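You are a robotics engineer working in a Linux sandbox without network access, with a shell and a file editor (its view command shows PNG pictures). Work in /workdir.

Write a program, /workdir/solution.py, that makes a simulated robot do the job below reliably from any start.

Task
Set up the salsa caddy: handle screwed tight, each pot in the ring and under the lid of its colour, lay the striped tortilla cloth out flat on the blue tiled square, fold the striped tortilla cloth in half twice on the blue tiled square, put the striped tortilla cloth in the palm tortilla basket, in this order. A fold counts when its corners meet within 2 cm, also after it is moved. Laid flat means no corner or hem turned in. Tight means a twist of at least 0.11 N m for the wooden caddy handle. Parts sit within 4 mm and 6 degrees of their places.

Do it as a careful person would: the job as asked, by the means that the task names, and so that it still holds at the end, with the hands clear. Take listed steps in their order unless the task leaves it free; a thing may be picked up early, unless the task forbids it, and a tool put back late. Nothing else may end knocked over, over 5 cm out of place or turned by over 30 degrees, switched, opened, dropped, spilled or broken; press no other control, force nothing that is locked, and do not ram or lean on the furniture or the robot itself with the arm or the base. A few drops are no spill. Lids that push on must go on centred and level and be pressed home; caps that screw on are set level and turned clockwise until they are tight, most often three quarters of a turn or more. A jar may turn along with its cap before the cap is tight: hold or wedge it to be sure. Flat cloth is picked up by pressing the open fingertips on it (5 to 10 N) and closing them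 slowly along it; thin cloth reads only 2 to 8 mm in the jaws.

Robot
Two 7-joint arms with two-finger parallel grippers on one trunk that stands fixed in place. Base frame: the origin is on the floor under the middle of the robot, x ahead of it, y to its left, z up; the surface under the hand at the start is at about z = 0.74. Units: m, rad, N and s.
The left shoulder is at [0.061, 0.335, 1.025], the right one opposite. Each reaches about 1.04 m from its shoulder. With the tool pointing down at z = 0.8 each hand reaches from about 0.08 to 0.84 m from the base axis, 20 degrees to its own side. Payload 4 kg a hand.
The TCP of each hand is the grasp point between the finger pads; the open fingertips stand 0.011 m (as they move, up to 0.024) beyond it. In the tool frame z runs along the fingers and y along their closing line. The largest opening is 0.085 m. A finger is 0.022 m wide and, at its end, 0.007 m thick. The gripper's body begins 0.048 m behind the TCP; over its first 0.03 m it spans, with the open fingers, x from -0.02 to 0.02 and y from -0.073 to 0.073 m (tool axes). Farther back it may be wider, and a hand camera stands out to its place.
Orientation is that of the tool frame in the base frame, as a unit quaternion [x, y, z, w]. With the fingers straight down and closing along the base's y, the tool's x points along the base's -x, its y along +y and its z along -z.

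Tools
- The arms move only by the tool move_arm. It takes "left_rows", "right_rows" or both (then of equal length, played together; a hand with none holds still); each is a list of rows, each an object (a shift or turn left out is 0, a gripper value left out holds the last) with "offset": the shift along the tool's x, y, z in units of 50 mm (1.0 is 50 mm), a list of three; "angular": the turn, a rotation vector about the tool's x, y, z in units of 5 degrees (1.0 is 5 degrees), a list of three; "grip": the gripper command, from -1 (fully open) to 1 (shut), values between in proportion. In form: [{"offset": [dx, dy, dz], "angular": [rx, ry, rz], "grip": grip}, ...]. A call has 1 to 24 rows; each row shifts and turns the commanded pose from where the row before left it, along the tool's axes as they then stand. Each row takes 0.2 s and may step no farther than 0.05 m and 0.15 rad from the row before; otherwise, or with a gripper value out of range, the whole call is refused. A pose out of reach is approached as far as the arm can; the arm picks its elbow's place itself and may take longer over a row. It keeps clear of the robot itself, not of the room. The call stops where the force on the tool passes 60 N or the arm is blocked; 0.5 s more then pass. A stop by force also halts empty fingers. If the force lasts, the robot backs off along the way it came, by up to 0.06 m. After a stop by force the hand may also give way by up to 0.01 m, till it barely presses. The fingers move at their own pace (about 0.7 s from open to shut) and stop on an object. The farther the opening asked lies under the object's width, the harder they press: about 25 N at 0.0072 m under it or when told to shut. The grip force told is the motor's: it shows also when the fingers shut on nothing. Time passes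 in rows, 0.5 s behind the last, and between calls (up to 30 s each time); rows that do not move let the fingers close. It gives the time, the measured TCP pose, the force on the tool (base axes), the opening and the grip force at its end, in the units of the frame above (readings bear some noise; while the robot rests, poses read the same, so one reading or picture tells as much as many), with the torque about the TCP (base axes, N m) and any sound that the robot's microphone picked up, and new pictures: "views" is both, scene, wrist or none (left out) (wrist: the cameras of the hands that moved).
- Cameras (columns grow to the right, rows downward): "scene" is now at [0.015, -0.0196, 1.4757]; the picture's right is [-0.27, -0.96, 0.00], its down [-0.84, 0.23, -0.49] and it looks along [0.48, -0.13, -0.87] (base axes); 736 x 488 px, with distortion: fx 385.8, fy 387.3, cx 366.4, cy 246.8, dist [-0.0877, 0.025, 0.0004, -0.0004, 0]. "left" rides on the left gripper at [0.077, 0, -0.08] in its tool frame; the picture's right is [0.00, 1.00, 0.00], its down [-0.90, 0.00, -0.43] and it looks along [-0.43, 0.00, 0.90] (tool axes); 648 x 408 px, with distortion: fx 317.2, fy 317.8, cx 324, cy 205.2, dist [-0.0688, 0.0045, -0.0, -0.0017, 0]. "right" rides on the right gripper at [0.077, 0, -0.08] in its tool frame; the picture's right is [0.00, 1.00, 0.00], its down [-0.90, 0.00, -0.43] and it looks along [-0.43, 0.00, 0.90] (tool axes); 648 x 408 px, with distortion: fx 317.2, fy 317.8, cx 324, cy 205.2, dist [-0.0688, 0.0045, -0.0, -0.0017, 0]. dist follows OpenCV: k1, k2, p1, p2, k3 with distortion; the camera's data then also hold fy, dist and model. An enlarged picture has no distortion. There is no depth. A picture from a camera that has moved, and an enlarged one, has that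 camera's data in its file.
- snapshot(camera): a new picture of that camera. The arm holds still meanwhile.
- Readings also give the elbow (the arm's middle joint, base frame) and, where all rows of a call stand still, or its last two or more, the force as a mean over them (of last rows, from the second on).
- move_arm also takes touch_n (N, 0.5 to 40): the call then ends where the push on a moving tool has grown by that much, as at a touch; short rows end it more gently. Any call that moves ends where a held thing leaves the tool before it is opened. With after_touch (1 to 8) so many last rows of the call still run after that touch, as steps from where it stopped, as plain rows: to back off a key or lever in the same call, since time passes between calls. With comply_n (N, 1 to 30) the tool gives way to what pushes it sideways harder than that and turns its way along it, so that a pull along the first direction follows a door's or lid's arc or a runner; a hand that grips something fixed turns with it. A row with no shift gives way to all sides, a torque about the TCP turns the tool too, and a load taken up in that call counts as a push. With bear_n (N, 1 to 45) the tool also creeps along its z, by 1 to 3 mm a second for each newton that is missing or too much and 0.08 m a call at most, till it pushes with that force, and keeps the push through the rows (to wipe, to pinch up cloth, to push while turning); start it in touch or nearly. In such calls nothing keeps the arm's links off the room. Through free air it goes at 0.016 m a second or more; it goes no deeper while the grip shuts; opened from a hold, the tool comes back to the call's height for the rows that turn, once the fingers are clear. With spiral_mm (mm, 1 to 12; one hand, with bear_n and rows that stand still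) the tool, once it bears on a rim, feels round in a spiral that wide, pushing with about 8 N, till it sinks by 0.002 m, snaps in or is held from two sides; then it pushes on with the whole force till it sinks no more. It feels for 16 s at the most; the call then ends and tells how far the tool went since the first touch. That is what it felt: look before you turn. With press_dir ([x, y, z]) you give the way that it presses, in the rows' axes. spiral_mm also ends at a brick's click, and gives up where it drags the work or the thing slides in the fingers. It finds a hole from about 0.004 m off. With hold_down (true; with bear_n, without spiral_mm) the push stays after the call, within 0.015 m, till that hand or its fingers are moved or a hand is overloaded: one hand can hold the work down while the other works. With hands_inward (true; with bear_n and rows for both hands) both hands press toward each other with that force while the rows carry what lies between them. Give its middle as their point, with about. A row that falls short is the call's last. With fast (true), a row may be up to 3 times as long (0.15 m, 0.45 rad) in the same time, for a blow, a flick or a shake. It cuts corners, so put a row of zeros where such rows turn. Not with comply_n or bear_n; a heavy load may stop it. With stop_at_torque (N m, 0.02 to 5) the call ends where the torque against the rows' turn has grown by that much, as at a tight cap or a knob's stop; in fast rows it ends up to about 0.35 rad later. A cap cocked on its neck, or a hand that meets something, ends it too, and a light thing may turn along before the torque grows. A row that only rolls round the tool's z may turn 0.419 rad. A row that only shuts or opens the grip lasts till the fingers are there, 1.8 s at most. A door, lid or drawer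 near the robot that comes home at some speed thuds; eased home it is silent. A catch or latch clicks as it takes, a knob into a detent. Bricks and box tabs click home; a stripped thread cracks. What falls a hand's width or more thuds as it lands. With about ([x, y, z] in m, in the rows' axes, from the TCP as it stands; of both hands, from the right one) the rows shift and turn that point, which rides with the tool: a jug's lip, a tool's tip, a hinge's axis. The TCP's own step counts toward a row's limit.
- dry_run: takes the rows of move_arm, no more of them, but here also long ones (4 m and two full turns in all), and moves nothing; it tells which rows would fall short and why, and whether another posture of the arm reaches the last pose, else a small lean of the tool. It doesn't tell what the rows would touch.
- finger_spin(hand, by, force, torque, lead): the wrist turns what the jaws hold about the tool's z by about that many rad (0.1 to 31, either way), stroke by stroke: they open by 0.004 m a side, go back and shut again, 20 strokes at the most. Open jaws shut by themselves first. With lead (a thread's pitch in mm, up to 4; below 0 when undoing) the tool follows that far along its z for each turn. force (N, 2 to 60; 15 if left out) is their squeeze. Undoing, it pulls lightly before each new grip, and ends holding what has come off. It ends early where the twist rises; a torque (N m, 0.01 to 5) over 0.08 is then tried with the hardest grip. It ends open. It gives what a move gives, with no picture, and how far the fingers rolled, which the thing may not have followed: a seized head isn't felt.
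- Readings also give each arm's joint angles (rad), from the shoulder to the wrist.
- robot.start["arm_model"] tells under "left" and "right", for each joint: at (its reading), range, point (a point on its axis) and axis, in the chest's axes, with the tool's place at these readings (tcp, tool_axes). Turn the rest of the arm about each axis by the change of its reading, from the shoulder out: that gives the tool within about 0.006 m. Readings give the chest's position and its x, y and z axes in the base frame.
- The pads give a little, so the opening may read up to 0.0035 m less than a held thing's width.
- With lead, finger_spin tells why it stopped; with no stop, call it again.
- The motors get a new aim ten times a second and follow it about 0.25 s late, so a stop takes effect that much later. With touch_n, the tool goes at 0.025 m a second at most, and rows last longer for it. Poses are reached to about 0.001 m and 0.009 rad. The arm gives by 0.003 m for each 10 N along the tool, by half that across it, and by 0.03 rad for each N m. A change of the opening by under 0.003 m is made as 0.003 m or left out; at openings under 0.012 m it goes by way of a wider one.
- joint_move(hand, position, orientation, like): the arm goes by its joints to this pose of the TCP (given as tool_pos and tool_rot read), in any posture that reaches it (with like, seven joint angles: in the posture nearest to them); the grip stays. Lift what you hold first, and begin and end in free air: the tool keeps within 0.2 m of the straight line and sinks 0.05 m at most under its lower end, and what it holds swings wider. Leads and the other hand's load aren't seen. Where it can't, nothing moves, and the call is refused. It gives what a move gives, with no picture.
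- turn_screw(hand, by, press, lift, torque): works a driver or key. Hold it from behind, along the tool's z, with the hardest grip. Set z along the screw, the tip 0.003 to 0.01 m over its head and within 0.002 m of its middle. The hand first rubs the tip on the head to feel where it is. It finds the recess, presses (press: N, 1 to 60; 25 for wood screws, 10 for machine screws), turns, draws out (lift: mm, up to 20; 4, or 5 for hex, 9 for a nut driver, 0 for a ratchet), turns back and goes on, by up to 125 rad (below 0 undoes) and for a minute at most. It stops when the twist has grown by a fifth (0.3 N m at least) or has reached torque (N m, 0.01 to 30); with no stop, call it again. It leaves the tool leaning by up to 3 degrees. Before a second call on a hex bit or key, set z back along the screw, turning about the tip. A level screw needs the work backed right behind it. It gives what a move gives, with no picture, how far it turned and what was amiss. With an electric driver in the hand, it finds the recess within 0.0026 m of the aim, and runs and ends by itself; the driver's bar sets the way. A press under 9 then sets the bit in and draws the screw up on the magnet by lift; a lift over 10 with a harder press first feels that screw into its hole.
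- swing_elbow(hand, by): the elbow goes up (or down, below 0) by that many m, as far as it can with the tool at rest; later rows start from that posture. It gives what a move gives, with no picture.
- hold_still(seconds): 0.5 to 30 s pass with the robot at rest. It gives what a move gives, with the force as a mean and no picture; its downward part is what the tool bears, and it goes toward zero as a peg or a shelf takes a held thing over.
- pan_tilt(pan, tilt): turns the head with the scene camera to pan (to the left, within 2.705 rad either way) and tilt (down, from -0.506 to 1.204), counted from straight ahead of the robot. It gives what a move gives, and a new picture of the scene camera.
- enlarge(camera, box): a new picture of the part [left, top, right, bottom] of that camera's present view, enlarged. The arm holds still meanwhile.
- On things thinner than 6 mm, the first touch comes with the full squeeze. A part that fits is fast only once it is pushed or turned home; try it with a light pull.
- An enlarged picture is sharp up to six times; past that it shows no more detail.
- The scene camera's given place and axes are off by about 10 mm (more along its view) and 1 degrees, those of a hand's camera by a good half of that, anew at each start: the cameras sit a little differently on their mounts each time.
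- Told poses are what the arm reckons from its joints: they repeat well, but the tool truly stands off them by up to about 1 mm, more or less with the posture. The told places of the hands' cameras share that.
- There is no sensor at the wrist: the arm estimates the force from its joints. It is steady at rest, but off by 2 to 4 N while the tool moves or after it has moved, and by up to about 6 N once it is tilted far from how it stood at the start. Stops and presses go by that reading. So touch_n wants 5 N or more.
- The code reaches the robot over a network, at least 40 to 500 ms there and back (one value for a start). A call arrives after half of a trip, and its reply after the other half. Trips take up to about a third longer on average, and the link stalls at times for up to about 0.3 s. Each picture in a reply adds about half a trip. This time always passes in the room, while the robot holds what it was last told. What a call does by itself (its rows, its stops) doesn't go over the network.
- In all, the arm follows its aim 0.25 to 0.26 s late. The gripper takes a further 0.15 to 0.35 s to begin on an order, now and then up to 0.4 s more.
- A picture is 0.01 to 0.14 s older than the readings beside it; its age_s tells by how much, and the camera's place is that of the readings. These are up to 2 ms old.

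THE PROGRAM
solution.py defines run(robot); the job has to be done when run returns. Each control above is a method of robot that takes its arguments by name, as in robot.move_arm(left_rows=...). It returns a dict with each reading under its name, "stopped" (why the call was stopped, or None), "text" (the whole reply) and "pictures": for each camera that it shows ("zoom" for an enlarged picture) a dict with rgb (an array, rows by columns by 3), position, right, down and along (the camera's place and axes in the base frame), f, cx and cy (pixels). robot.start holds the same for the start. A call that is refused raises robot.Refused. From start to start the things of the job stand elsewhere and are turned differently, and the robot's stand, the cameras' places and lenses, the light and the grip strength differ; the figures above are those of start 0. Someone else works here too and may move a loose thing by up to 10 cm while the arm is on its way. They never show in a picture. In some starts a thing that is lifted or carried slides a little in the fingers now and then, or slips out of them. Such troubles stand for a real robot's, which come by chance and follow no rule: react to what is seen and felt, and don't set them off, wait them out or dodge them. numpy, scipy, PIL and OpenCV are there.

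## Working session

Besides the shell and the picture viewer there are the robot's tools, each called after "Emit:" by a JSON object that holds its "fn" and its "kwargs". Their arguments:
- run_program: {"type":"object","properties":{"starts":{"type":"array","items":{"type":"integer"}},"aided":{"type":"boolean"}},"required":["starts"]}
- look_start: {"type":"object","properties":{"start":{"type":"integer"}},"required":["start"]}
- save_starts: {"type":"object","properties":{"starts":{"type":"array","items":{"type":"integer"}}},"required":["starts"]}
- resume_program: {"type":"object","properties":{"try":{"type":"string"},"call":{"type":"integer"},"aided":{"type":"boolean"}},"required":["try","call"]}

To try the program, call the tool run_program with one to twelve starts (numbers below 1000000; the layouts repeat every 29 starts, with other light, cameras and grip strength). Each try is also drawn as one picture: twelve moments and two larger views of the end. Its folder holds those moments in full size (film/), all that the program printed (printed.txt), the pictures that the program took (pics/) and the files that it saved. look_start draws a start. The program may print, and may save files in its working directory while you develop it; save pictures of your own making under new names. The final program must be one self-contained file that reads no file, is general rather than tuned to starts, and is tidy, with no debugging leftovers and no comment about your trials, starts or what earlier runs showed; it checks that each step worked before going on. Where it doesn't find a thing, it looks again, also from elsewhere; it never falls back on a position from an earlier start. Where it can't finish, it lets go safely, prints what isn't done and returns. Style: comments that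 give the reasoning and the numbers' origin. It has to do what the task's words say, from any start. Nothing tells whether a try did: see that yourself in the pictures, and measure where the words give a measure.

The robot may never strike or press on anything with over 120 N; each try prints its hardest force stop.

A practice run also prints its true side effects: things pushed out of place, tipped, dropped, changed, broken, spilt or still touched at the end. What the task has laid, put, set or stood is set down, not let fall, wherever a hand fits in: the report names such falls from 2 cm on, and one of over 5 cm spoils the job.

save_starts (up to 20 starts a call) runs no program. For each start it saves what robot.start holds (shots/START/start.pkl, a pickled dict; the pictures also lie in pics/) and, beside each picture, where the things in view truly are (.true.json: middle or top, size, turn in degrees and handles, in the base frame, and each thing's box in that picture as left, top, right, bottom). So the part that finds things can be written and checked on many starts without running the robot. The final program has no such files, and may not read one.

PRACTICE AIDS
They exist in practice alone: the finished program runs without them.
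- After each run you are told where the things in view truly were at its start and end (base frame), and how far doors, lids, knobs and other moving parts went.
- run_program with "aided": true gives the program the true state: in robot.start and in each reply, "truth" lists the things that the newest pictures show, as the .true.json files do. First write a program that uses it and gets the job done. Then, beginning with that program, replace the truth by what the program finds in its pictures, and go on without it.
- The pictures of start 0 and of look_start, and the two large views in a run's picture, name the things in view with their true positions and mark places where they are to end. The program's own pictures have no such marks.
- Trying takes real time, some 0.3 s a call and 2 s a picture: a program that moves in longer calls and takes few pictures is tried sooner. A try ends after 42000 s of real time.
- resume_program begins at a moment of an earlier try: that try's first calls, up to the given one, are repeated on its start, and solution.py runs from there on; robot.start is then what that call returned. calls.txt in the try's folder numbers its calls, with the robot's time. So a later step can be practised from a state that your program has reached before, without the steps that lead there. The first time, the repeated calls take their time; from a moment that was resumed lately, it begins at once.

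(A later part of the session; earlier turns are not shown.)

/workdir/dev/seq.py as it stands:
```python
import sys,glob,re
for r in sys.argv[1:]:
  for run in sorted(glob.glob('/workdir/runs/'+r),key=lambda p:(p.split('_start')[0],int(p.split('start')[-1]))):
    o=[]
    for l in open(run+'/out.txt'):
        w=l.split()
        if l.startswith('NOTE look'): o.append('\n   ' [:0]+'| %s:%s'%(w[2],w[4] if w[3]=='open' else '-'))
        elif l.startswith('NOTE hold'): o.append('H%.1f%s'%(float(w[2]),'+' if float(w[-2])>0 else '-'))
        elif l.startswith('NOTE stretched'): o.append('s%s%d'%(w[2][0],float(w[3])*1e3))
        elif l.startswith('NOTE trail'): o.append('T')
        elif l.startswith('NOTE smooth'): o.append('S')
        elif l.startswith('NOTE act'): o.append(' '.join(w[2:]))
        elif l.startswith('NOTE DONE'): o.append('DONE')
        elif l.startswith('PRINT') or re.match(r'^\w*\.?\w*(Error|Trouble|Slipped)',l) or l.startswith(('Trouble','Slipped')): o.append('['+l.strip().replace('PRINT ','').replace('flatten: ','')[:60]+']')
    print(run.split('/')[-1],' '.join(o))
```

Emit:
{"fn": "run_program", "kwargs": {"starts": [63,66,73,74,82,85,86,65,76,72,60,67], "aided": true}}

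```text
start 63: the program ran to its end; ended at 1403 s after 652 calls; force stops 0; side effects: none; picture: runs/028_start63/film.png
truly, at the start (base frame, m): stone caddy base middle [0.745, -0.329, 0.756], turned -86.0 degrees; red salsa pot middle [0.615, -0.141, 0.761], turned 25.0 degrees; red pot lid middle [0.48, -0.325, 0.763], turned -86.0 degrees; green salsa pot middle [0.578, -0.29, 0.769], turned 48.0 degrees; green pot lid middle [0.455, -0.417, 0.763], turned -131.0 degrees; white cream pot middle [0.465, -0.509, 0.769], turned -179.0 degrees; white pot lid middle [0.475, -0.247, 0.763], turned -86.0 degrees; wooden caddy handle middle [0.561, -0.476, 0.81], turned -86.0 degrees; striped tortilla cloth middle [0.824, 0.321, 0.756], its own corners [[0.946, 0.318, 0.755], [0.868, 0.375, 0.747], [0.75, 0.266, 0.741], [0.849, 0.291, 0.744]], 23% lying open; blue tiled square top [0.615, -0.02, 0.74], turned 90.0 degrees; tortilla basket top [0.54, 0.318, 0.745], turned -85.0 degrees; palm tortilla basket middle [0.54, 0.318, 0.76], turned -85.0 degrees; purple prep board middle [0.523, -0.359, 0.744], turned -86.0 degrees
truly, at the end (base frame, m): stone caddy base middle [0.705, -0.347, 0.756], turned -86.0 degrees; red salsa pot middle [0.769, -0.343, 0.779], turned 5.0 degrees; green salsa pot middle [0.669, -0.294, 0.779], turned 42.0 degrees; green pot lid middle [0.668, -0.293, 0.809], turned -115.0 degrees; white cream pot middle [0.676, -0.404, 0.779], turned -163.0 degrees; white pot lid middle [0.676, -0.405, 0.809], turned -104.0 degrees; wooden caddy handle middle [0.705, -0.347, 0.82], turned -67.0 degrees; striped tortilla cloth middle [0.611, -0.018, 0.742], its own corners [[0.756, -0.169, 0.741], [0.76, 0.124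, 0.741], [0.465, 0.133, 0.741], [0.464, -0.161, 0.741]], 99% lying open; blue tiled square top [0.615, -0.02, 0.74], turned 90.0 degrees; tortilla basket top [0.54, 0.318, 0.745], turned -85.0 degrees; palm tortilla basket middle [0.54, 0.318, 0.76], turned -85.0 degrees; purple prep board middle [0.523, -0.359, 0.744], turned -86.0 degrees

start 66: the program ran to its end; ended at 776 s after 333 calls; force stops 0; side effects: none; picture: runs/028_start66/film.png
truly, at the start (base frame, m): stone caddy base middle [0.637, -0.367, 0.756], turned -7.0 degrees; red salsa pot middle [0.423, -0.16, 0.766], turned 4.0 degrees; red pot lid middle [0.299, -0.345, 0.763], turned 1.0 degrees; green salsa pot middle [0.415, -0.289, 0.769], turned -90.0 degrees; green pot lid middle [0.327, -0.442, 0.763], turned 98.0 degrees; white cream pot middle [0.415, -0.367, 0.769], turned -90.0 degrees; white pot lid middle [0.335, -0.166, 0.761], turned -10.0 degrees; wooden caddy handle middle [0.405, -0.445, 0.81], turned -90.0 degrees; striped tortilla cloth middle [0.662, 0.361, 0.757], its own corners [[0.783, 0.338, 0.747], [0.729, 0.413, 0.741], [0.598, 0.288, 0.741], [0.707, 0.346, 0.761]], 24% lying open; blue tiled square top [0.465, 0.03, 0.74], turned 90.0 degrees; tortilla basket top [0.374, 0.336, 0.745], turned -92.0 degrees; purple prep board middle [0.375, -0.325, 0.744], turned -90.0 degrees; palm tortilla basket middle [0.374, 0.336, 0.76], turned -92.0 degrees; caddy leaflet middle [0.851, 0.068, 0.873], turned -84.0 degrees
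truly, at the end (base frame, m): stone caddy base middle [0.637, -0.368, 0.756], turned -8.0 degrees; red salsa pot middle [0.645, -0.304, 0.779], turned -19.0 degrees; red pot lid middle [0.299, -0.345, 0.763], turned 1.0 degrees; green salsa pot middle [0.578, -0.391, 0.779], turned -128.0 degrees; green pot lid middle [0.327, -0.442, 0.763], turned 97.0 degrees; white cream pot middle [0.406, -0.381, 0.769], turned -87.0 degrees; white pot lid middle [0.335, -0.166, 0.761], turned -10.0 degrees; wooden caddy handle middle [0.637, -0.368, 0.82], turned -75.0 degrees; striped tortilla cloth middle [0.662, 0.361, 0.757], its own corners [[0.783, 0.338, 0.747], [0.729, 0.413, 0.741], [0.598, 0.288, 0.741], [0.707, 0.346, 0.761]], 24% lying open; blue tiled square top [0.465, 0.03, 0.74], turned 90.0 degrees; tortilla basket top [0.374, 0.336, 0.745], turned -92.0 degrees; palm tortilla basket middle [0.374, 0.336, 0.76], turned -92.0 degrees; purple prep board middle [0.375, -0.325, 0.744], turned -90.0 degrees

start 73: the program ran to its end; ended at 1162 s after 574 calls; force stops 0; side effects: spilled 7 ml or g; something was spilt; picture: runs/028_start73/film.png
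truly, at the start (base frame, m): stone caddy base middle [0.682, -0.219, 0.756], turned 92.0 degrees; red salsa pot middle [0.512, -0.182, 0.769], turned 33.0 degrees; red pot lid middle [0.4, -0.283, 0.763], turned -90.0 degrees; green salsa pot middle [0.424, -0.478, 0.766], turned -69.0 degrees; green pot lid middle [0.429, -0.378, 0.763], turned 33.0 degrees; white cream pot middle [0.518, -0.352, 0.769], turned -88.0 degrees; white pot lid middle [0.424, -0.155, 0.761], turned 86.0 degrees; wooden caddy handle middle [0.511, -0.43, 0.81], turned -88.0 degrees; striped tortilla cloth middle [0.757, 0.376, 0.755], its own corners [[0.886, 0.349, 0.75], [0.825, 0.409, 0.746], [0.709, 0.391, 0.744], [0.762, 0.28, 0.745]], 25% lying open; blue tiled square top [0.565, 0.03, 0.74], turned 90.0 degrees; tortilla basket top [0.481, 0.357, 0.745], turned -85.0 degrees; purple prep board middle [0.477, -0.311, 0.744], turned -88.0 degrees; palm tortilla basket middle [0.481, 0.357, 0.76], turned -85.0 degrees
truly, at the end (base frame, m): stone caddy base middle [0.683, -0.262, 0.756], turned 92.0 degrees; red salsa pot middle [0.619, -0.265, 0.779], turned 50.0 degrees; red pot lid middle [0.618, -0.265, 0.809], turned -63.0 degrees; green salsa pot middle [0.718, -0.317, 0.779], turned -49.0 degrees; green pot lid middle [0.719, -0.316, 0.809], turned 42.0 degrees; white cream pot middle [0.712, -0.206, 0.779], turned -74.0 degrees; white pot lid middle [0.712, -0.205, 0.809], turned 72.0 degrees; wooden caddy handle middle [0.683, -0.262, 0.82], turned -62.0 degrees; striped tortilla cloth middle [0.485, 0.359, 0.748], its own corners [[0.41, 0.421, 0.746], [0.41, 0.421, 0.747], [0.407, 0.423, 0.748], [0.409, 0.42, 0.75]], 26% lying open; blue tiled square top [0.565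, 0.03, 0.74], turned 90.0 degrees; tortilla basket top [0.481, 0.357, 0.745], turned -85.0 degrees; palm tortilla basket middle [0.481, 0.357, 0.76], turned -85.0 degrees; purple prep board middle [0.477, -0.311, 0.744], turned -88.0 degrees

start 74: the program ran to its end; ended at 591 s after 305 calls; force stops 0; side effects: none; picture: runs/028_start74/film.png
truly, at the start (base frame, m): stone caddy base middle [0.585, -0.22, 0.756], turned -90.0 degrees; red salsa pot middle [0.423, -0.136, 0.769], turned -94.0 degrees; red pot lid middle [0.322, -0.246, 0.763], turned -91.0 degrees; green salsa pot middle [0.402, -0.247, 0.769], turned -91.0 degrees; green pot lid middle [0.276, -0.32, 0.762], turned -172.0 degrees; white cream pot middle [0.401, -0.325, 0.769], turned -91.0 degrees; white pot lid middle [0.323, -0.168, 0.763], turned -91.0 degrees; wooden caddy handle middle [0.39, -0.403, 0.81], turned -91.0 degrees; striped tortilla cloth middle [0.668, 0.474, 0.757], its own corners [[0.78, 0.442, 0.75], [0.714, 0.498, 0.742], [0.664, 0.479, 0.771], [0.723, 0.442, 0.779]], 20% lying open; blue tiled square top [0.465, 0.08, 0.74], turned 90.0 degrees; tortilla basket top [0.393, 0.397, 0.745], turned -87.0 degrees; purple prep board middle [0.362, -0.283, 0.744], turned -91.0 degrees; palm tortilla basket middle [0.393, 0.397, 0.76], turned -87.0 degrees; caddy leaflet middle [0.835, 0.104, 0.873], turned -86.0 degrees
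truly, at the end (base frame, m): stone caddy base middle [0.585, -0.22, 0.756], turned -90.0 degrees; red salsa pot middle [0.424, -0.145, 0.769], turned -100.0 degrees; red pot lid middle [0.322, -0.246, 0.763], turned -91.0 degrees; green salsa pot middle [0.402, -0.247, 0.769], turned -91.0 degrees; green pot lid middle [0.276, -0.32, 0.762], turned -172.0 degrees; white cream pot middle [0.401, -0.325, 0.769], turned -91.0 degrees; white pot lid middle [0.323, -0.168, 0.763], turned -91.0 degrees; wooden caddy handle middle [0.585, -0.22, 0.82], turned -62.0 degrees; striped tortilla cloth middle [0.668, 0.474, 0.757], its own corners [[0.78, 0.442, 0.75], [0.714, 0.498, 0.742], [0.664, 0.479, 0.771], [0.723, 0.442, 0.779]], 20% lying open; blue tiled square top [0.465, 0.08, 0.74], turned 90.0 degrees; tortilla basket top [0.393, 0.397, 0.745], turned -87.0 degrees; palm tortilla basket middle [0.393, 0.397, 0.76], turned -87.0 degrees; purple prep board middle [0.362, -0.283, 0.744], turned -91.0 degrees

start 82: the program ran to its end; ended at 490 s after 201 calls; force stops 0; side effects: spilled 3 ml or g; picture: runs/028_start82/film.png
truly, at the start (base frame, m): stone caddy base middle [0.603, -0.377, 0.756], turned -107.0 degrees; red salsa pot middle [0.461, -0.173, 0.765], turned 123.0 degrees; red pot lid middle [0.323, -0.286, 0.763], turned -90.0 degrees; green salsa pot middle [0.274, -0.446, 0.767], turned -101.0 degrees; green pot lid middle [0.322, -0.364, 0.763], turned -90.0 degrees; white cream pot middle [0.402, -0.364, 0.769], turned -90.0 degrees; white pot lid middle [0.323, -0.208, 0.763], turned -90.0 degrees; wooden caddy handle middle [0.392, -0.442, 0.81], turned -90.0 degrees; striped tortilla cloth middle [0.651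, 0.43, 0.758], its own corners [[0.774, 0.419, 0.741], [0.714, 0.461, 0.747], [0.612, 0.415, 0.741], [0.701, 0.395, 0.767]], 20% lying open; blue tiled square top [0.465, 0.03, 0.74], turned 90.0 degrees; tortilla basket top [0.385, 0.345, 0.745], turned -89.0 degrees; palm tortilla basket middle [0.385, 0.345, 0.76], turned -89.0 degrees; purple prep board middle [0.362, -0.322, 0.744], turned -90.0 degrees; caddy leaflet middle [0.848, 0.004, 0.873], turned -97.0 degrees
truly, at the end (base frame, m): stone caddy base middle [0.603, -0.377, 0.756], turned -107.0 degrees; red salsa pot middle [0.664, -0.395, 0.779], turned 96.0 degrees; red pot lid middle [0.321, -0.286, 0.763], turned -91.0 degrees; green salsa pot middle [0.27, -0.444, 0.767], turned -101.0 degrees; green pot lid middle [0.32, -0.364, 0.763], turned -91.0 degrees; white cream pot middle [0.4, -0.365, 0.769], turned -91.0 degrees; white pot lid middle [0.322, -0.208, 0.763], turned -91.0 degrees; wooden caddy handle middle [0.603, -0.377, 0.82], turned -73.0 degrees; striped tortilla cloth middle [0.651, 0.43, 0.758], its own corners [[0.774, 0.419, 0.741], [0.714, 0.461, 0.747], [0.612, 0.415, 0.741], [0.701, 0.395, 0.767]], 20% lying open; blue tiled square top [0.465, 0.03, 0.74], turned 90.0 degrees; tortilla basket top [0.385, 0.345, 0.745], turned -89.0 degrees; palm tortilla basket middle [0.385, 0.345, 0.76], turned -89.0 degrees; purple prep board middle [0.36, -0.322, 0.744], turned -91.0 degrees

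start 85: the program ran to its end; ended at 1267 s after 474 calls; force stops 0; side effects: spilled 11 ml or g; something was spilt; picture: runs/028_start85/film.png
truly, at the start (base frame, m): stone caddy base middle [0.68, -0.072, 0.756], turned 96.0 degrees; red salsa pot middle [0.515, -0.111, 0.769], turned -90.0 degrees; red pot lid middle [0.42, -0.361, 0.763], turned -171.0 degrees; green salsa pot middle [0.515, -0.189, 0.769], turned -90.0 degrees; green pot lid middle [0.435, -0.267, 0.763], turned -90.0 degrees; white cream pot middle [0.566, -0.276, 0.766], turned 142.0 degrees; white pot lid middle [0.424, -0.057, 0.759], turned -80.0 degrees; wooden caddy handle middle [0.505, -0.345, 0.81], turned -90.0 degrees; striped tortilla cloth middle [0.807, 0.51, 0.759], its own corners [[0.893, 0.436, 0.745], [0.862, 0.518, 0.741], [0.799, 0.525, 0.777], [0.853, 0.456, 0.788]], 20% lying open; blue tiled square top [0.565, 0.13, 0.74], turned 90.0 degrees; tortilla basket top [0.497, 0.453, 0.745], turned -94.0 degrees; purple prep board middle [0.475, -0.225, 0.744], turned -90.0 degrees; palm tortilla basket middle [0.497, 0.453, 0.76], turned -94.0 degrees; caddy leaflet middle [0.929, -0.037, 0.873], turned -94.0 degrees
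truly, at the end (base frame, m): stone caddy base middle [0.681, -0.117, 0.756], turned 96.0 degrees; red salsa pot middle [0.618, -0.123, 0.779], turned -40.0 degrees; red pot lid middle [0.616, -0.123, 0.809], turned -118.0 degrees; green salsa pot middle [0.718, -0.169, 0.779], turned -93.0 degrees; green pot lid middle [0.718, -0.169, 0.809], turned -84.0 degrees; white cream pot middle [0.707, -0.058, 0.779], turned 158.0 degrees; white pot lid middle [0.707, -0.057, 0.809], turned -92.0 degrees; wooden caddy handle middle [0.681, -0.117, 0.82], turned -60.0 degrees; striped tortilla cloth middle [0.498, 0.45, 0.748], its own corners [[0.432, 0.522, 0.746], [0.431, 0.524, 0.746], [0.431, 0.519, 0.748], [0.429, 0.521, 0.75]], 25% lying open; blue tiled square top [0.565, 0.13, 0.74], turned 90.0 degrees; tortilla basket top [0.497, 0.453, 0.745], turned -94.0 degrees; palm tortilla basket middle [0.497, 0.453, 0.76], turned -94.0 degrees; purple prep board middle [0.475, -0.225, 0.744], turned -90.0 degrees

start 86: the program ran to its end; ended at 1032 s after 542 calls; force stops 0; side effects: spilled 14 ml or g; something was spilt; picture: runs/028_start86/film.png
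truly, at the start (base frame, m): stone caddy base middle [0.635, -0.27, 0.756], turned -90.0 degrees; red salsa pot middle [0.493, -0.187, 0.769], turned 5.0 degrees; red pot lid middle [0.353, -0.262, 0.763], turned -70.0 degrees; green salsa pot middle [0.465, -0.289, 0.769], turned -90.0 degrees; green pot lid middle [0.375, -0.348, 0.763], turned -81.0 degrees; white cream pot middle [0.389, -0.489, 0.766], turned -104.0 degrees; white pot lid middle [0.372, -0.092, 0.755], turned 37.0 degrees; wooden caddy handle middle [0.455, -0.445, 0.81], turned -90.0 degrees; striped tortilla cloth middle [0.684, 0.353, 0.757], its own corners [[0.802, 0.329, 0.757], [0.739, 0.41, 0.741], [0.652, 0.328, 0.763], [0.719, 0.293, 0.741]], 22% lying open; blue tiled square top [0.515, 0.03, 0.74], turned 90.0 degrees; tortilla basket top [0.449, 0.354, 0.745], turned -87.0 degrees; purple prep board middle [0.425, -0.325, 0.744], turned -90.0 degrees; palm tortilla basket middle [0.449, 0.354, 0.76], turned -87.0 degrees
truly, at the end (base frame, m): stone caddy base middle [0.635, -0.27, 0.756], turned -90.0 degrees; red salsa pot middle [0.699, -0.269, 0.779], turned -8.0 degrees; red pot lid middle [0.699, -0.268, 0.809], turned -78.0 degrees; green salsa pot middle [0.603, -0.214, 0.779], turned -82.0 degrees; green pot lid middle [0.604, -0.215, 0.809], turned -67.0 degrees; white cream pot middle [0.604, -0.325, 0.779], turned -77.0 degrees; white pot lid middle [0.611, -0.304, 0.815], turned 10.0 degrees; wooden caddy handle middle [0.635, -0.27, 0.82], turned -67.0 degrees; striped tortilla cloth middle [0.684, 0.353, 0.757], its own corners [[0.802, 0.329, 0.757], [0.739, 0.41, 0.741], [0.652, 0.328, 0.763], [0.719, 0.293, 0.741]], 22% lying open; blue tiled square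 top [0.515, 0.03, 0.74], turned 90.0 degrees; tortilla basket top [0.449, 0.354, 0.745], turned -87.0 degrees; palm tortilla basket middle [0.449, 0.354, 0.76], turned -87.0 degrees; purple prep board middle [0.425, -0.325, 0.744], turned -90.0 degrees

start 65: the program ran to its end; ended at 1181 s after 484 calls; force stops 0; side effects: none; picture: runs/028_start65/film.png
truly, at the start (base frame, m): stone caddy base middle [0.635, -0.27, 0.756], turned -90.0 degrees; red salsa pot middle [0.478, -0.111, 0.765], turned 63.0 degrees; red pot lid middle [0.382, -0.251, 0.763], turned -88.0 degrees; green salsa pot middle [0.485, -0.252, 0.769], turned 15.0 degrees; green pot lid middle [0.362, -0.364, 0.763], turned -2.0 degrees; white cream pot middle [0.465, -0.326, 0.769], turned -88.0 degrees; white pot lid middle [0.379, -0.173, 0.763], turned -88.0 degrees; wooden caddy handle middle [0.458, -0.405, 0.81], turned -88.0 degrees; striped tortilla cloth middle [0.751, 0.426, 0.755], its own corners [[0.87, 0.377, 0.759], [0.821, 0.457, 0.742], [0.704, 0.438, 0.754], [0.786, 0.361, 0.741]], 26% lying open; blue tiled square top [0.515, 0.03, 0.74], turned 90.0 degrees; tortilla basket top [0.425, 0.353, 0.745], turned -88.0 degrees; purple prep board middle [0.423, -0.286, 0.744], turned -88.0 degrees; palm tortilla basket middle [0.425, 0.353, 0.76], turned -88.0 degrees
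truly, at the end (base frame, m): stone caddy base middle [0.635, -0.27, 0.756], turned -90.0 degrees; red salsa pot middle [0.699, -0.27, 0.779], turned 43.0 degrees; red pot lid middle [0.699, -0.27, 0.809], turned -130.0 degrees; green salsa pot middle [0.603, -0.215, 0.779], turned 10.0 degrees; green pot lid middle [0.602, -0.213, 0.809], turned 16.0 degrees; white cream pot middle [0.603, -0.325, 0.779], turned -88.0 degrees; white pot lid middle [0.604, -0.326, 0.809], turned -113.0 degrees; wooden caddy handle middle [0.635, -0.27, 0.82], turned -68.0 degrees; striped tortilla cloth middle [0.426, 0.351, 0.749], its own corners [[0.343, 0.407, 0.746], [0.347, 0.403, 0.76], [0.356, 0.425, 0.747], [0.356, 0.419, 0.746]], 27% lying open; blue tiled square top [0.515, 0.03, 0.74], turned 90.0 degrees; tortilla basket top [0.425, 0.353, 0.745], turned -88.0 degrees; palm tortilla basket middle [0.425, 0.353, 0.76], turned -88.0 degrees; purple prep board middle [0.394, -0.296, 0.744], turned -79.0 degrees

start 76: the program ran to its end; ended at 1752 s after 705 calls; force stops 0; side effects: none; picture: runs/028_start76/film.png
truly, at the start (base frame, m): stone caddy base middle [0.658, -0.358, 0.756], turned 92.0 degrees; red salsa pot middle [0.455, -0.256, 0.765], turned -4.0 degrees; red pot lid middle [0.373, -0.584, 0.761], turned -153.0 degrees; green salsa pot middle [0.499, -0.383, 0.769], turned 38.0 degrees; green pot lid middle [0.346, -0.379, 0.763], turned 87.0 degrees; white cream pot middle [0.395, -0.47, 0.769], turned -126.0 degrees; white pot lid middle [0.37, -0.291, 0.763], turned 167.0 degrees; wooden caddy handle middle [0.455, -0.545, 0.81], turned -90.0 degrees; striped tortilla cloth middle [0.707, 0.329, 0.756], its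 own corners [[0.773, 0.249, 0.741], [0.765, 0.332, 0.744], [0.699, 0.348, 0.766], [0.747, 0.293, 0.77]], 21% lying open; blue tiled square top [0.515, -0.07, 0.74], turned 90.0 degrees; tortilla basket top [0.446, 0.239, 0.745], turned -95.0 degrees; purple prep board middle [0.425, -0.425, 0.744], turned -90.0 degrees; palm tortilla basket middle [0.446, 0.239, 0.76], turned -95.0 degrees
truly, at the end (base frame, m): stone caddy base middle [0.65, -0.379, 0.756], turned 92.0 degrees; red salsa pot middle [0.586, -0.381, 0.779], turned -49.0 degrees; red pot lid middle [0.586, -0.382, 0.809], turned -148.0 degrees; green salsa pot middle [0.683, -0.433, 0.779], turned 26.0 degrees; green pot lid middle [0.683, -0.432, 0.809], turned 91.0 degrees; white cream pot middle [0.68, -0.322, 0.779], turned -105.0 degrees; white pot lid middle [0.679, -0.321, 0.809], turned 160.0 degrees; wooden caddy handle middle [0.65, -0.379, 0.82], turned -60.0 degrees; striped tortilla cloth middle [0.541, -0.074, 0.742], its own corners [[0.668, 0.079, 0.741], [0.442, 0.033, 0.755], [0.392, -0.217, 0.745], [0.675, -0.215, 0.741]], 91% lying open; blue tiled square top [0.515, -0.07, 0.74], turned 90.0 degrees; tortilla basket top [0.446, 0.239, 0.745], turned -95.0 degrees; caddy leaflet middle [0.897, -0.24, 0.873], turned -91.0 degrees; palm tortilla basket middle [0.446, 0.239, 0.76], turned -95.0 degrees; purple prep board middle [0.425, -0.425, 0.744], turned -90.0 degrees

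start 72: the program ran to its end; ended at 1087 s after 475 calls; force stops 0; side effects: none; picture: runs/028_start72/film.png
truly, at the start (base frame, m): stone caddy base middle [0.559, -0.22, 0.756], turned -84.0 degrees; red salsa pot middle [0.363, -0.186, 0.769], turned 141.0 degrees; red pot lid middle [0.283, -0.288, 0.763], turned -88.0 degrees; green salsa pot middle [0.275, -0.47, 0.769], turned 65.0 degrees; green pot lid middle [0.285, -0.366, 0.763], turned -88.0 degrees; white cream pot middle [0.365, -0.363, 0.769], turned -88.0 degrees; white pot lid middle [0.28, -0.21, 0.763], turned -88.0 degrees; wooden caddy handle middle [0.357, -0.442, 0.81], turned -88.0 degrees; striped tortilla cloth middle [0.605, 0.383, 0.756], its own corners [[0.729, 0.35, 0.766], [0.675, 0.429, 0.743], [0.564, 0.349, 0.747], [0.629, 0.351, 0.747]], 24% lying open; blue tiled square top [0.415, 0.03, 0.74], turned 90.0 degrees; tortilla basket top [0.34, 0.361, 0.745], turned -88.0 degrees; caddy leaflet middle [0.821, -0.075, 0.873], turned -90.0 degrees; palm tortilla basket middle [0.34, 0.361, 0.76], turned -88.0 degrees; purple prep board middle [0.324, -0.322, 0.744], turned -88.0 degrees
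truly, at the end (base frame, m): stone caddy base middle [0.559, -0.264, 0.756], turned -84.0 degrees; red salsa pot middle [0.622, -0.257, 0.779], turned 121.0 degrees; red pot lid middle [0.622, -0.258, 0.809], turned -93.0 degrees; green salsa pot middle [0.52, -0.212, 0.779], turned 110.0 degrees; green pot lid middle [0.519, -0.21, 0.809], turned -68.0 degrees; white cream pot middle [0.533, -0.322, 0.779], turned -80.0 degrees; white pot lid middle [0.533, -0.323, 0.809], turned -116.0 degrees; wooden caddy handle middle [0.559, -0.264, 0.82], turned -50.0 degrees; striped tortilla cloth middle [0.343, 0.369, 0.748], its own corners [[0.272, 0.439, 0.746], [0.272, 0.437, 0.746], [0.271, 0.44, 0.747], [0.289, 0.448, 0.748]], 26% lying open; blue tiled square top [0.415, 0.03, 0.74], turned 90.0 degrees; tortilla basket top [0.34, 0.361, 0.745], turned -88.0 degrees; palm tortilla basket middle [0.34, 0.361, 0.76], turned -88.0 degrees; purple prep board middle [0.324, -0.322, 0.744], turned -88.0 degrees

start 60: the program ran to its end; ended at 1123 s after 472 calls; force stops 0; side effects: none; picture: runs/028_start60/film.png
truly, at the start (base frame, m): stone caddy base middle [0.68, -0.2, 0.756], turned -94.0 degrees; red salsa pot middle [0.507, -0.11, 0.761], turned -75.0 degrees; red pot lid middle [0.435, -0.289, 0.763], turned -90.0 degrees; green salsa pot middle [0.515, -0.289, 0.769], turned -90.0 degrees; green pot lid middle [0.425, -0.444, 0.763], turned 145.0 degrees; white cream pot middle [0.515, -0.367, 0.769], turned -90.0 degrees; white pot lid middle [0.435, -0.211, 0.763], turned -90.0 degrees; wooden caddy handle middle [0.505, -0.445, 0.81], turned -90.0 degrees; striped tortilla cloth middle [0.771, 0.461, 0.759],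 its own corners [[0.882, 0.419, 0.748], [0.833, 0.488, 0.741], [0.751, 0.454, 0.775], [0.818, 0.414, 0.77]], 18% lying open; blue tiled square top [0.565, 0.03, 0.74], turned 90.0 degrees; tortilla basket top [0.481, 0.368, 0.745], turned -86.0 degrees; palm tortilla basket middle [0.481, 0.368, 0.76], turned -86.0 degrees; purple prep board middle [0.475, -0.325, 0.744], turned -90.0 degrees
truly, at the end (base frame, m): stone caddy base middle [0.68, -0.244, 0.756], turned -95.0 degrees; red salsa pot middle [0.743, -0.249, 0.779], turned -94.0 degrees; red pot lid middle [0.742, -0.249, 0.809], turned -89.0 degrees; green salsa pot middle [0.653, -0.186, 0.779], turned -94.0 degrees; green pot lid middle [0.653, -0.185, 0.809], turned 174.0 degrees; white cream pot middle [0.643, -0.296, 0.779], turned -85.0 degrees; white pot lid middle [0.643, -0.296, 0.809], turned -106.0 degrees; wooden caddy handle middle [0.68, -0.244, 0.82], turned -65.0 degrees; striped tortilla cloth middle [0.484, 0.371, 0.748], its own corners [[0.409, 0.436, 0.746], [0.408, 0.434, 0.746], [0.407, 0.432, 0.747], [0.405, 0.429, 0.75]], 26% lying open; blue tiled square top [0.565, 0.03, 0.74], turned 90.0 degrees; tortilla basket top [0.481, 0.368, 0.745], turned -85.0 degrees; palm tortilla basket middle [0.481, 0.368, 0.76], turned -85.0 degrees; purple prep board middle [0.475, -0.325, 0.744], turned -90.0 degrees

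start 67: the program ran to its end; ended at 1229 s after 586 calls; force stops 0; side effects: none; picture: runs/028_start67/film.png
truly, at the start (base frame, m): stone caddy base middle [0.689, -0.219, 0.756], turned 89.0 degrees; red salsa pot middle [0.515, -0.211, 0.769], turned -90.0 degrees; red pot lid middle [0.437, -0.248, 0.763], turned -86.0 degrees; green salsa pot middle [0.515, -0.289, 0.769], turned -90.0 degrees; green pot lid middle [0.406, -0.4, 0.763], turned -44.0 degrees; white cream pot middle [0.497, -0.364, 0.769], turned -177.0 degrees; white pot lid middle [0.431, -0.109, 0.755], turned -148.0 degrees; wooden caddy handle middle [0.505, -0.445, 0.81], turned -90.0 degrees; striped tortilla cloth middle [0.774, 0.368, 0.757], its own corners [[0.893, 0.327, 0.741], [0.848, 0.385, 0.745], [0.715, 0.363, 0.741], [0.762, 0.285, 0.741]], 25% lying open; blue tiled square top [0.565, 0.03, 0.74], turned 90.0 degrees; tortilla basket top [0.498, 0.349, 0.745], turned -88.0 degrees; purple prep board middle [0.475, -0.325, 0.744], turned -90.0 degrees; palm tortilla basket middle [0.498, 0.349, 0.76], turned -88.0 degrees
truly, at the end (base frame, m): stone caddy base middle [0.69, -0.263, 0.756], turned 90.0 degrees; red salsa pot middle [0.626, -0.262, 0.779], turned -58.0 degrees; red pot lid middle [0.626, -0.262, 0.809], turned -62.0 degrees; green salsa pot middle [0.721, -0.319, 0.779], turned -87.0 degrees; white cream pot middle [0.722, -0.208, 0.779], turned -164.0 degrees; wooden caddy handle middle [0.69, -0.263, 0.82], turned -64.0 degrees; striped tortilla cloth middle [0.559, 0.029, 0.742], its own corners [[0.707, -0.119, 0.742], [0.428, -0.105, 0.741], [0.408, 0.177, 0.742], [0.703, 0.178, 0.741]], 99% lying open; blue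 tiled square top [0.565, 0.03, 0.74], turned 90.0 degrees; tortilla basket top [0.498, 0.349, 0.745], turned -88.0 degrees; palm tortilla basket middle [0.498, 0.349, 0.76], turned -88.0 degrees; purple prep board middle [0.475, -0.325, 0.744], turned -90.0 degrees
```

```bash
cd /workdir/dev; python3 seq.py '028*'
```

```text
028_start60 CADDY@589 | 1:- | 2:0.25 T | 3:0.23 T | 4:0.23 H0.7- sT187 | 5:0.37 H1.1+ sF258 | 6:0.89 S2:43x S3:24 | 7:0.92 S1:19 | 8:0.96 S0:11 | 9:0.97 H1.5+ | 10:0.97 S1:16 | 11:0.99 S3:9 | 12:0.98 S0:10 | 13:0.98 S2:11x | 14:0.49 | 15:0.27 | 16:- | 17:0.25 DONE END 9
028_start63 [place: the red pot did not go into its seat] CADDY@672 | 1:0.03 | 2:0.24 H0.5- sF263 | 3:0.31 H0.6+ sT147 | 4:0.54 H0.6+ sT184 | 5:0.67 H1.3+ sT217 | 6:0.88 S2:43 | 7:0.88 S3:38 | 8:0.91 S1:14 | 9:0.95 S0:9 | 10:0.96 H1.5- | 11:0.91 S2:41 | 12:0.97 S0:11 | 13:0.97 H1.5- | 14:0.94 S2:33 [a pose was out of reach] | 15:0.94 S1:12 | 16:0.96 S3:15 | 17:0.97 S0:10 | 18:0.97 H1.5- | 19:0.96 S2:13 | 20:0.96 S0:13 | 21:0.97 H1.6+ | 22:0.97 S1:14 END 419
028_start65 CADDY@632 | 1:- | 2:0.29 H0.6- sT113 | 3:0.39 H0.4+ sT245 | 4:0.47 H1.1- sT243 | 5:0.91 S0:30 | 6:0.93 S2:40 | 7:0.94 S1:33 | 8:0.93 S3:12x H1.5+ | 9:0.92 S2:48 | 10:0.96 S0:12 | 11:0.97 S3:9 | 12:0.97 | 13:0.50 | 14:0.27 | 15:0.26 | 16:0.09 | 17:0.26 DONE END 27
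028_start66 [place: the white pot did not go into its seat] [place: stopped in row 1 (right hand): the held thing left th] [place: the white pot did not go into its seat] [place: the white pot did not go into its seat] [Not done: white pot, red lid, green lid, white lid, cloth] DONE END 192
028_start67 [place: stopped in row 12 (right hand): the held thing left t] CADDY@592 | 1:0.03 | 2:0.26 H0.5- sT168 | 3:0.53 H1.1+ sT232 | 4:0.88 S3:53 | 5:0.92 S2:18 | 6:0.93 S0:13 | 7:0.95 S1:15 | 8:0.96 H1.5+ | 9:0.94 S2:46 | 10:0.97 S0:13 | 11:0.97 S1:9 | 12:0.98 S3:9 | 13:0.98 H1.5+ | 14:0.99 S1:16 | 15:0.99 S0:11 | 16:0.99 H1.7+ | 17:0.99 S1:16 | 18:0.99 S0:11 | 19:0.98 S2:10 | 20:0.98 H1.5+ | 21:0.98 S2:17 | 22:0.98 S1:16 END 421
028_start72 [place: the red pot did not go into its seat] CADDY@739 | 1:0.02 | 2:0.34 H0.7- sT122 | 3:0.66 H1.2+ sT238 | 4:0.92 S2:41x S0:28 | 5:0.96 S3:12 | 6:0.98 S1:9 | 7:0.99 | 8:0.50 | 9:0.26 | 10:0.26 | 11:0.06 | 12:0.26 DONE END 20
028_start73 [place: the white pot did not go into its seat] CADDY@744 | 1:0.01 | 2:0.28 H0.6- sT103 | 3:0.52 H1.4+ sT233 | 4:0.75 H1.4+ sT217 | 5:0.82 H1.5+ sF257 | 6:0.90 S2:37 | 7:0.96 S0:25 | 8:0.98 S3:11 | 9:0.98 | 10:0.49 | 11:0.27 | 12:- | 13:0.25 DONE END 4
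028_start74 [place: the red pot did not go into its seat] [place: the red pot did not go into its seat] [place: the red pot did not go into its seat] [place: the red pot did not go into its seat] [Not done: red pot, green pot, white pot, red lid, green lid,] DONE END 124
028_start76 CADDY@733 | 1:- | 2:0.40 T | 3:0.49 H1.1+ sT200 | 4:0.78 H1.2- sF261 | 5:0.97 H1.5- | 6:0.97 H1.4- | 7:0.97 H1.5- | 8:0.97 H1.5- | 9:0.97 H1.6- | 10:0.97 H1.5- | 11:0.97 H1.5- | 12:0.97 H1.5- | 13:0.97 H1.5- | 14:0.98 H1.6- | 15:0.97 H1.4+ | 16:0.78 H1.5- | 17:0.97 H1.5- | 18:0.97 H1.5- | 19:0.97 H1.5+ sT243 | 20:0.97 H1.7+ | 21:0.97 H1.5+ | 22:0.97 H1.8+ END 405
028_start82 [place: a pose was out of reach] [place: the jaws read 0.064 m, not the width of the green pot] [place: the jaws read 0.064 m, not the width of the green pot] [place: a pose was out of reach] [Not done: green pot, white pot, red lid, green lid, white li] DONE END 162
028_start85 CADDY@696 | 1:- | 2:0.31 H0.5- sT167 | 3:0.49 H1.3+ sT240 | 4:0.87 S0:40 [a pose was out of reach] | 5:0.87 S1:35 | 6:0.95 S2:15x S3:15 | 7:0.96 H1.5+ [a pinch got no cloth] | 8:0.93 S1:28 | 9:0.97 S2:12x S3:11 | 10:0.98 H1.6+ | 11:0.98 S1:14 | 12:0.98 | 13:0.50 | 14:0.27 | 15:0.09 | 16:0.26 DONE END 5
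028_start86 [mount_handle: the handle was not seen standing] [mount_handle: the handle was not seen standing] [place: the handle was not seen standing] [place: the handle was not seen standing] [place: the red lid is not seen in its place] [place: the base is no longer where it was seen] [place: the base's three rings were not seen] [place: the base's three rings were not seen] [place: the base's three rings were not seen] [place: the base's three rings were not seen] [Not done: white lid, cloth] DONE END 150
```

```bash
cd /workdir/dev; for s in 74 66; do echo == $s; grep -v "^  #" ../runs/028_start$s/out.txt | grep -v "NOTE stands\|twist" | cut -c1-260 | head -48; done
```

```text
== 74
NOTE layout stud [0.5 0.5] 0.64 | 0.61 | 0.82 H 0.83 loose rl0.98 rp0.99 gp1.00 gl0.91 wl1.00 wp0.98
NOTE held brown handle s0.00 t0/0 e[ 0.9 -0.5 -0.1] brown handle s0.76 t4/0 e[ 5.4 -1.7  2.6]
NOTE held brown handle s0.00 t0/0 e[ 1.6  0.2 -0.2] brown handle s0.72 t3/0 e[4.2 0.5 2.6]
NOTE slide [-3.1404  0.0148 -0.1654] [-0.      1.6223  0.    ]
NOTE peck (0, 0) 0.0049
NOTE layout stud [0.3 0.7] 0.72 | 0.52 | 0.79 H 0.72 loose rl0.98 rp0.99 gp0.97 gl0.91 wl0.95 wp0.98
NOTE layout stud [ 0.4 -0.1] 0.69 | 0.50 | 0.81 H 0.71 loose rl0.97 rp0.99 gp1.00 gl0.91 wl0.99 wp0.99
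NOTE held red pot s0.00 t0/0 e[ 0.2  0.6 -1. ] red pot s0.77 t1/0 e[ 0.   0.6 -0.9]
NOTE held red pot s0.00 t0/0 e[ 1.1  0.6 -0.4] red pot s0.63 t4/0 e[2.6 1.2 0.3]
NOTE slide [ 3.0515 -1.1061 -0.447 ] [-0.     -4.3798  0.    ]
NOTE seat red pot (0, 0) 0.0051
NOTE held red pot s0.00 t0/4 e[ 2.2 -0.2 -0.4] red pot s0.55 t4/4 e[ 3.3  0.5 -0.1]
NOTE slide [ 2.3251 -0.468  -0.0405] [-0.     -3.3289  0.    ]
NOTE seat red pot [0.002 0.   ] 0.0056
NOTE held red pot s0.00 t0/5 e[ 2.2  0.6 -0.2] red pot s0.56 t5/5 e[3.8 1.5 0.2]
NOTE slide [ 3.259  -0.6154  0.0128] [-0.     -4.6348  0.    ]
NOTE seat red pot [0.001  0.0017] 0.0109
NOTE held red pot s0.00 t0/9 e[ 3.9 -0.3 -0.1] red pot s0.44 t5/9 e[5.5 0.5 0.9]
NOTE slide [ 3.3014  0.1356 -0.3045] [ 0.     -4.5601  0.    ]
NOTE seat red pot [-0.001   0.0017] 0.0102
NOTE held red pot s0.00 t0/9 e[3.5 0.4 0. ] red pot s0.54 t2/9 e[4.3 0.4 0.9]
NOTE slide [ 1.6908  1.7866 -0.5197] [ 0.     -2.2375  0.    ]
NOTE seat red pot [-0.002  0.   ] 0.0107
NOTE held red pot s0.00 t0/9 e[ 3.6 -0.2  0.5] red pot s0.44 t3/9 e[4.7 0.2 1.7]
NOTE slide [ 2.4561  0.9054 -0.7306] [ 0.     -3.2624  0.    ]
NOTE seat red pot [-0.001  -0.0017] 0.0105
NOTE held red pot s0.00 t0/9 e[4.1 0.7 0.2] red pot s0.46 t6/9 e[5.9 1.7 1.8]
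NOTE slide [ 3.7783 -0.3613 -0.8068] [-0.     -5.1216  0.    ]
NOTE seat red pot [ 0.001  -0.0017] 0.0107
NOTE held red pot s0.00 t0/9 e[3.7 0.4 0.3] red pot s0.53 t6/9 e[ 5.9 -0.4  2.2]
NOTE slide [ 4.5288  3.2973 -1.0796] [ 0.     -6.0464  0.    ]
PRINT place: the red pot did not go into its seat
NOTE layout stud [ 0.2 -0. ] 0.67 | 0.50 | 0.65 H 0.71 loose rl0.99 rp0.99 gp0.96 gl0.90 wl1.00 wp0.96
NOTE held red pot s0.00 t0/0 e[ 0.6  0.4 -1.3] red pot s0.72 t1/0 e[ 0.5  0.4 -0.7]
NOTE held red pot s0.00 t0/0 e[ 0.1  0.2 -1.2] red pot s0.60 t5/0 e[ 1.6  0.9 -0.4]
NOTE slide [ 3.1506 -1.2356 -0.086 ] [-0.     -4.5374  0.    ]
NOTE seat red pot (0, 0) 0.0059
NOTE held red pot s0.00 t0/5 e[ 2.3 -0.  -0.5] red pot s0.56 t4/5 e[3.6 0.8 0.3]
NOTE slide [ 2.6747 -0.4021  0.0348] [-0.     -3.7569  0.    ]
NOTE seat red pot [0.002 0.   ] 0.0059
NOTE held red pot s0.00 t0/5 e[ 2.   0.1 -1.1] red pot s0.56 t5/5 e[ 3.7  0.8 -0.1]
NOTE slide [ 3.5891 -0.1994 -0.073 ] [-0.     -5.0354  0.    ]
NOTE seat red pot [0.001  0.0017] 0.0118
NOTE held red pot s0.00 t0/9 e[ 4.  -0.1 -0.5] red pot s0.42 t4/9 e[5.3 0.6 0.8]
NOTE slide [ 2.857  -0.006  -0.2172] [ 0.    -3.809  0.   ]
NOTE seat red pot [-0.001   0.0017] 0.0114
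NOTE held red pot s0.00 t0/9 e[ 3.7  0.4 -0.7] red pot s0.44 t5/9 e[5.4 1.3 0.8]
NOTE slide [ 3.5553 -0.2393 -0.2891] [-0.     -4.7912  0.    ]
== 66
NOTE layout stud [-0.9  0. ] 0.78 | 0.81 | 0.83 H 0.87 loose rl1.00 rp0.86 gl0.77 gp0.92 wp0.92 wl0.98
NOTE held brown handle s0.00 t0/0 e[-0.3  0.3  0.1] brown handle s0.85 t1/0 e[ 1.3 -0.4  1.5]
NOTE held brown handle s0.00 t0/0 e[ 0.1 -0.3 -0.1] brown handle s0.92 t2/0 e[ 2.2 -0.5  3.2]
NOTE slide [ 0.9904  0.001  -1.8665] [ 0.     -0.6985  0.    ]
NOTE peck (0, 0) 0.0052
NOTE layout stud [-1.2 -0. ] 0.70 | 0.84 | 0.96 H 0.91 loose rl1.00 rp0.85 gl0.90 gp0.95 wl0.97 wp0.99
NOTE layout stud [-1.2 -0.2] 0.65 | 0.83 | 0.68 H 0.93 loose rl1.00 rp0.83 gl0.87 gp1.00 wl0.98 wp0.92
NOTE closer red pot s0.83 t14/15 e[-1.3  0.1 -1.2] red pot s0.97 t12/15 e[-1.4  0.4 -1.3]
NOTE held red pot s0.00 t12/15 e[-0.6  0.6 -1.4] red pot s0.69 t14/15 e[0.2 0.7 0.1]
NOTE held red pot s0.00 t0/2 e[ 0.2  1.1 -1.1] red pot s0.68 t3/2 e[-0.9  0.6  0.8]
NOTE slide [-0.6593 -3.8095 -0.3696] [-0.      1.3553  0.    ]
NOTE seat red pot (0, 0) -0.0002
NOTE layout stud [-1.1 -0.2] red pot s1.00 t1/0 e[-0.8 -0.9 -0.3] | 0.84 | 0.98 H 0.69 loose rl0.97 gl0.92 gp0.93 wl0.97 wp0.92
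NOTE held green pot s0.00 t0/0 e[-0.4 -1.1 -1.1] green pot s0.83 t3/0 e[ 0.3 -0.5  0. ]
NOTE held green pot s0.00 t0/0 e[-1.4 -0.4 -2. ] green pot s0.80 t3/0 e[-0.1 -0.3 -0.5]
NOTE slide [-0.4218  0.103  -0.3481] [ 0.      0.5917 -0.    ]
NOTE seat green pot (0, 0) -0.0013
NOTE layout stud [-0.8 -0.4] red pot s1.00 t1/0 e[-0.8 -1.  -0.3] | green pot s0.93 t0/0 e[-0.7 -0.9 -0.1] | 0.88 H 0.71 loose rl1.00 gl0.88 wl0.97 wp0.99
NOTE held white pot s0.00 t0/0 e[ 0.   0.4 -0. ] white pot s0.64 t7/0 e[ 1.9 -1.6 -3.6]
NOTE held white pot s0.00 t0/0 e[-0.5  0.8 -0.8] white pot s0.83 t0/0 e[-0.8  0.5 -0.5]
NOTE slide [-5.2112 -0.4063 -4.0679] [-0.      7.4792  0.    ]
NOTE seat white pot (0, 0) 0.0069
NOTE held white pot s0.00 t0/7 e[-2.7  1.4  4. ] white pot s0.80 t4/7 e[-1.2  1.  -0.2]
NOTE slide [-1.8729 -1.7186  0.0489] [-0.     3.501  0.   ]
NOTE seat white pot [0.002 0.   ] 0.0078
NOTE held white pot s0.00 t0/7 e[-1.9  1.2  3.8] white pot s0.83 t5/7 e[-0.3  0.9 -0.2]
NOTE slide [-1.7865 -1.953  -0.1626] [-0.      3.3859  0.    ]
NOTE seat white pot [0.001  0.0017] 0.0067
NOTE held white pot s0.00 t0/7 e[-2.2  2.1  4.7] white pot s0.80 t4/7 e[-1.   1.6  0.3]
NOTE slide [-2.1056 -1.2024  0.2554] [-0.      3.8327  0.    ]
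NOTE seat white pot [-0.001   0.0017] 0.0064
NOTE held white pot s0.00 t0/7 e[-1.9  1.6  3.9] white pot s0.82 t4/7 e[-0.7  1.2 -0.3]
NOTE slide [-2.1333 -1.2524  0.1112] [-0.     3.803  0.   ]
NOTE seat white pot [-0.002  0.   ] 0.0079
NOTE held white pot s0.00 t1/8 e[-2.1  1.5  4.7] white pot s0.81 t4/8 e[-0.9  1.   0.6]
NOTE slide [-2.0728 -1.2415 -0.0267] [-0.      3.7654  0.    ]
NOTE seat white pot [-0.001  -0.0017] 0.0068
NOTE held white pot s0.00 t0/7 e[-2.6  1.2  4.1] white pot s0.80 t4/7 e[-1.4  0.6  0. ]
NOTE slide [-2.1653 -1.1235 -0.0175] [-0.      3.8252  0.    ]
NOTE seat white pot [ 0.001  -0.0017] 0.0082
NOTE held white pot s0.00 t0/7 e[-2.   0.5  5. ] white pot s0.90 t5/7 e[-0.1  0.6  0.6]
NOTE slide [-1.777  -2.9127  0.2977] [-0.      3.4139  0.    ]
PRINT place: the white pot did not go into its seat
NOTE layout stud [-0.8  0.7] red pot s1.00 t1/0 e[-0.6 -0.8 -0.6] | green pot s0.91 t1/0 e[-0.7 -0.  -0.6] | 0.69 H 0.97 loose rl1.00 gl0.82 wl0.97 wp0.95
NOTE held white pot s0.00 t0/0 e[0.  0.  0.1] white pot s0.71 t7/0 e[ 1.9 -1.6 -4.5]
PRINT place: stopped in row 1 (right hand): the held thing left the tool; the commanded pose is now the measured one
NOTE layout stud [-0.8  0.7] red pot s0.94 t1/0 e[-0.7 -0.6 -0.2] | green pot s0.89 t1/0 e[-0.8  0.1 -0.2] | 0.86 H 0.71 loose rl0.99 gl0.82 wl0.98 wp0.96
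NOTE held white pot s0.00 t0/0 e[-0.5  0.5  0.2] white pot s0.59 t1/0 e[-0.3  0.1 -4.7]
```

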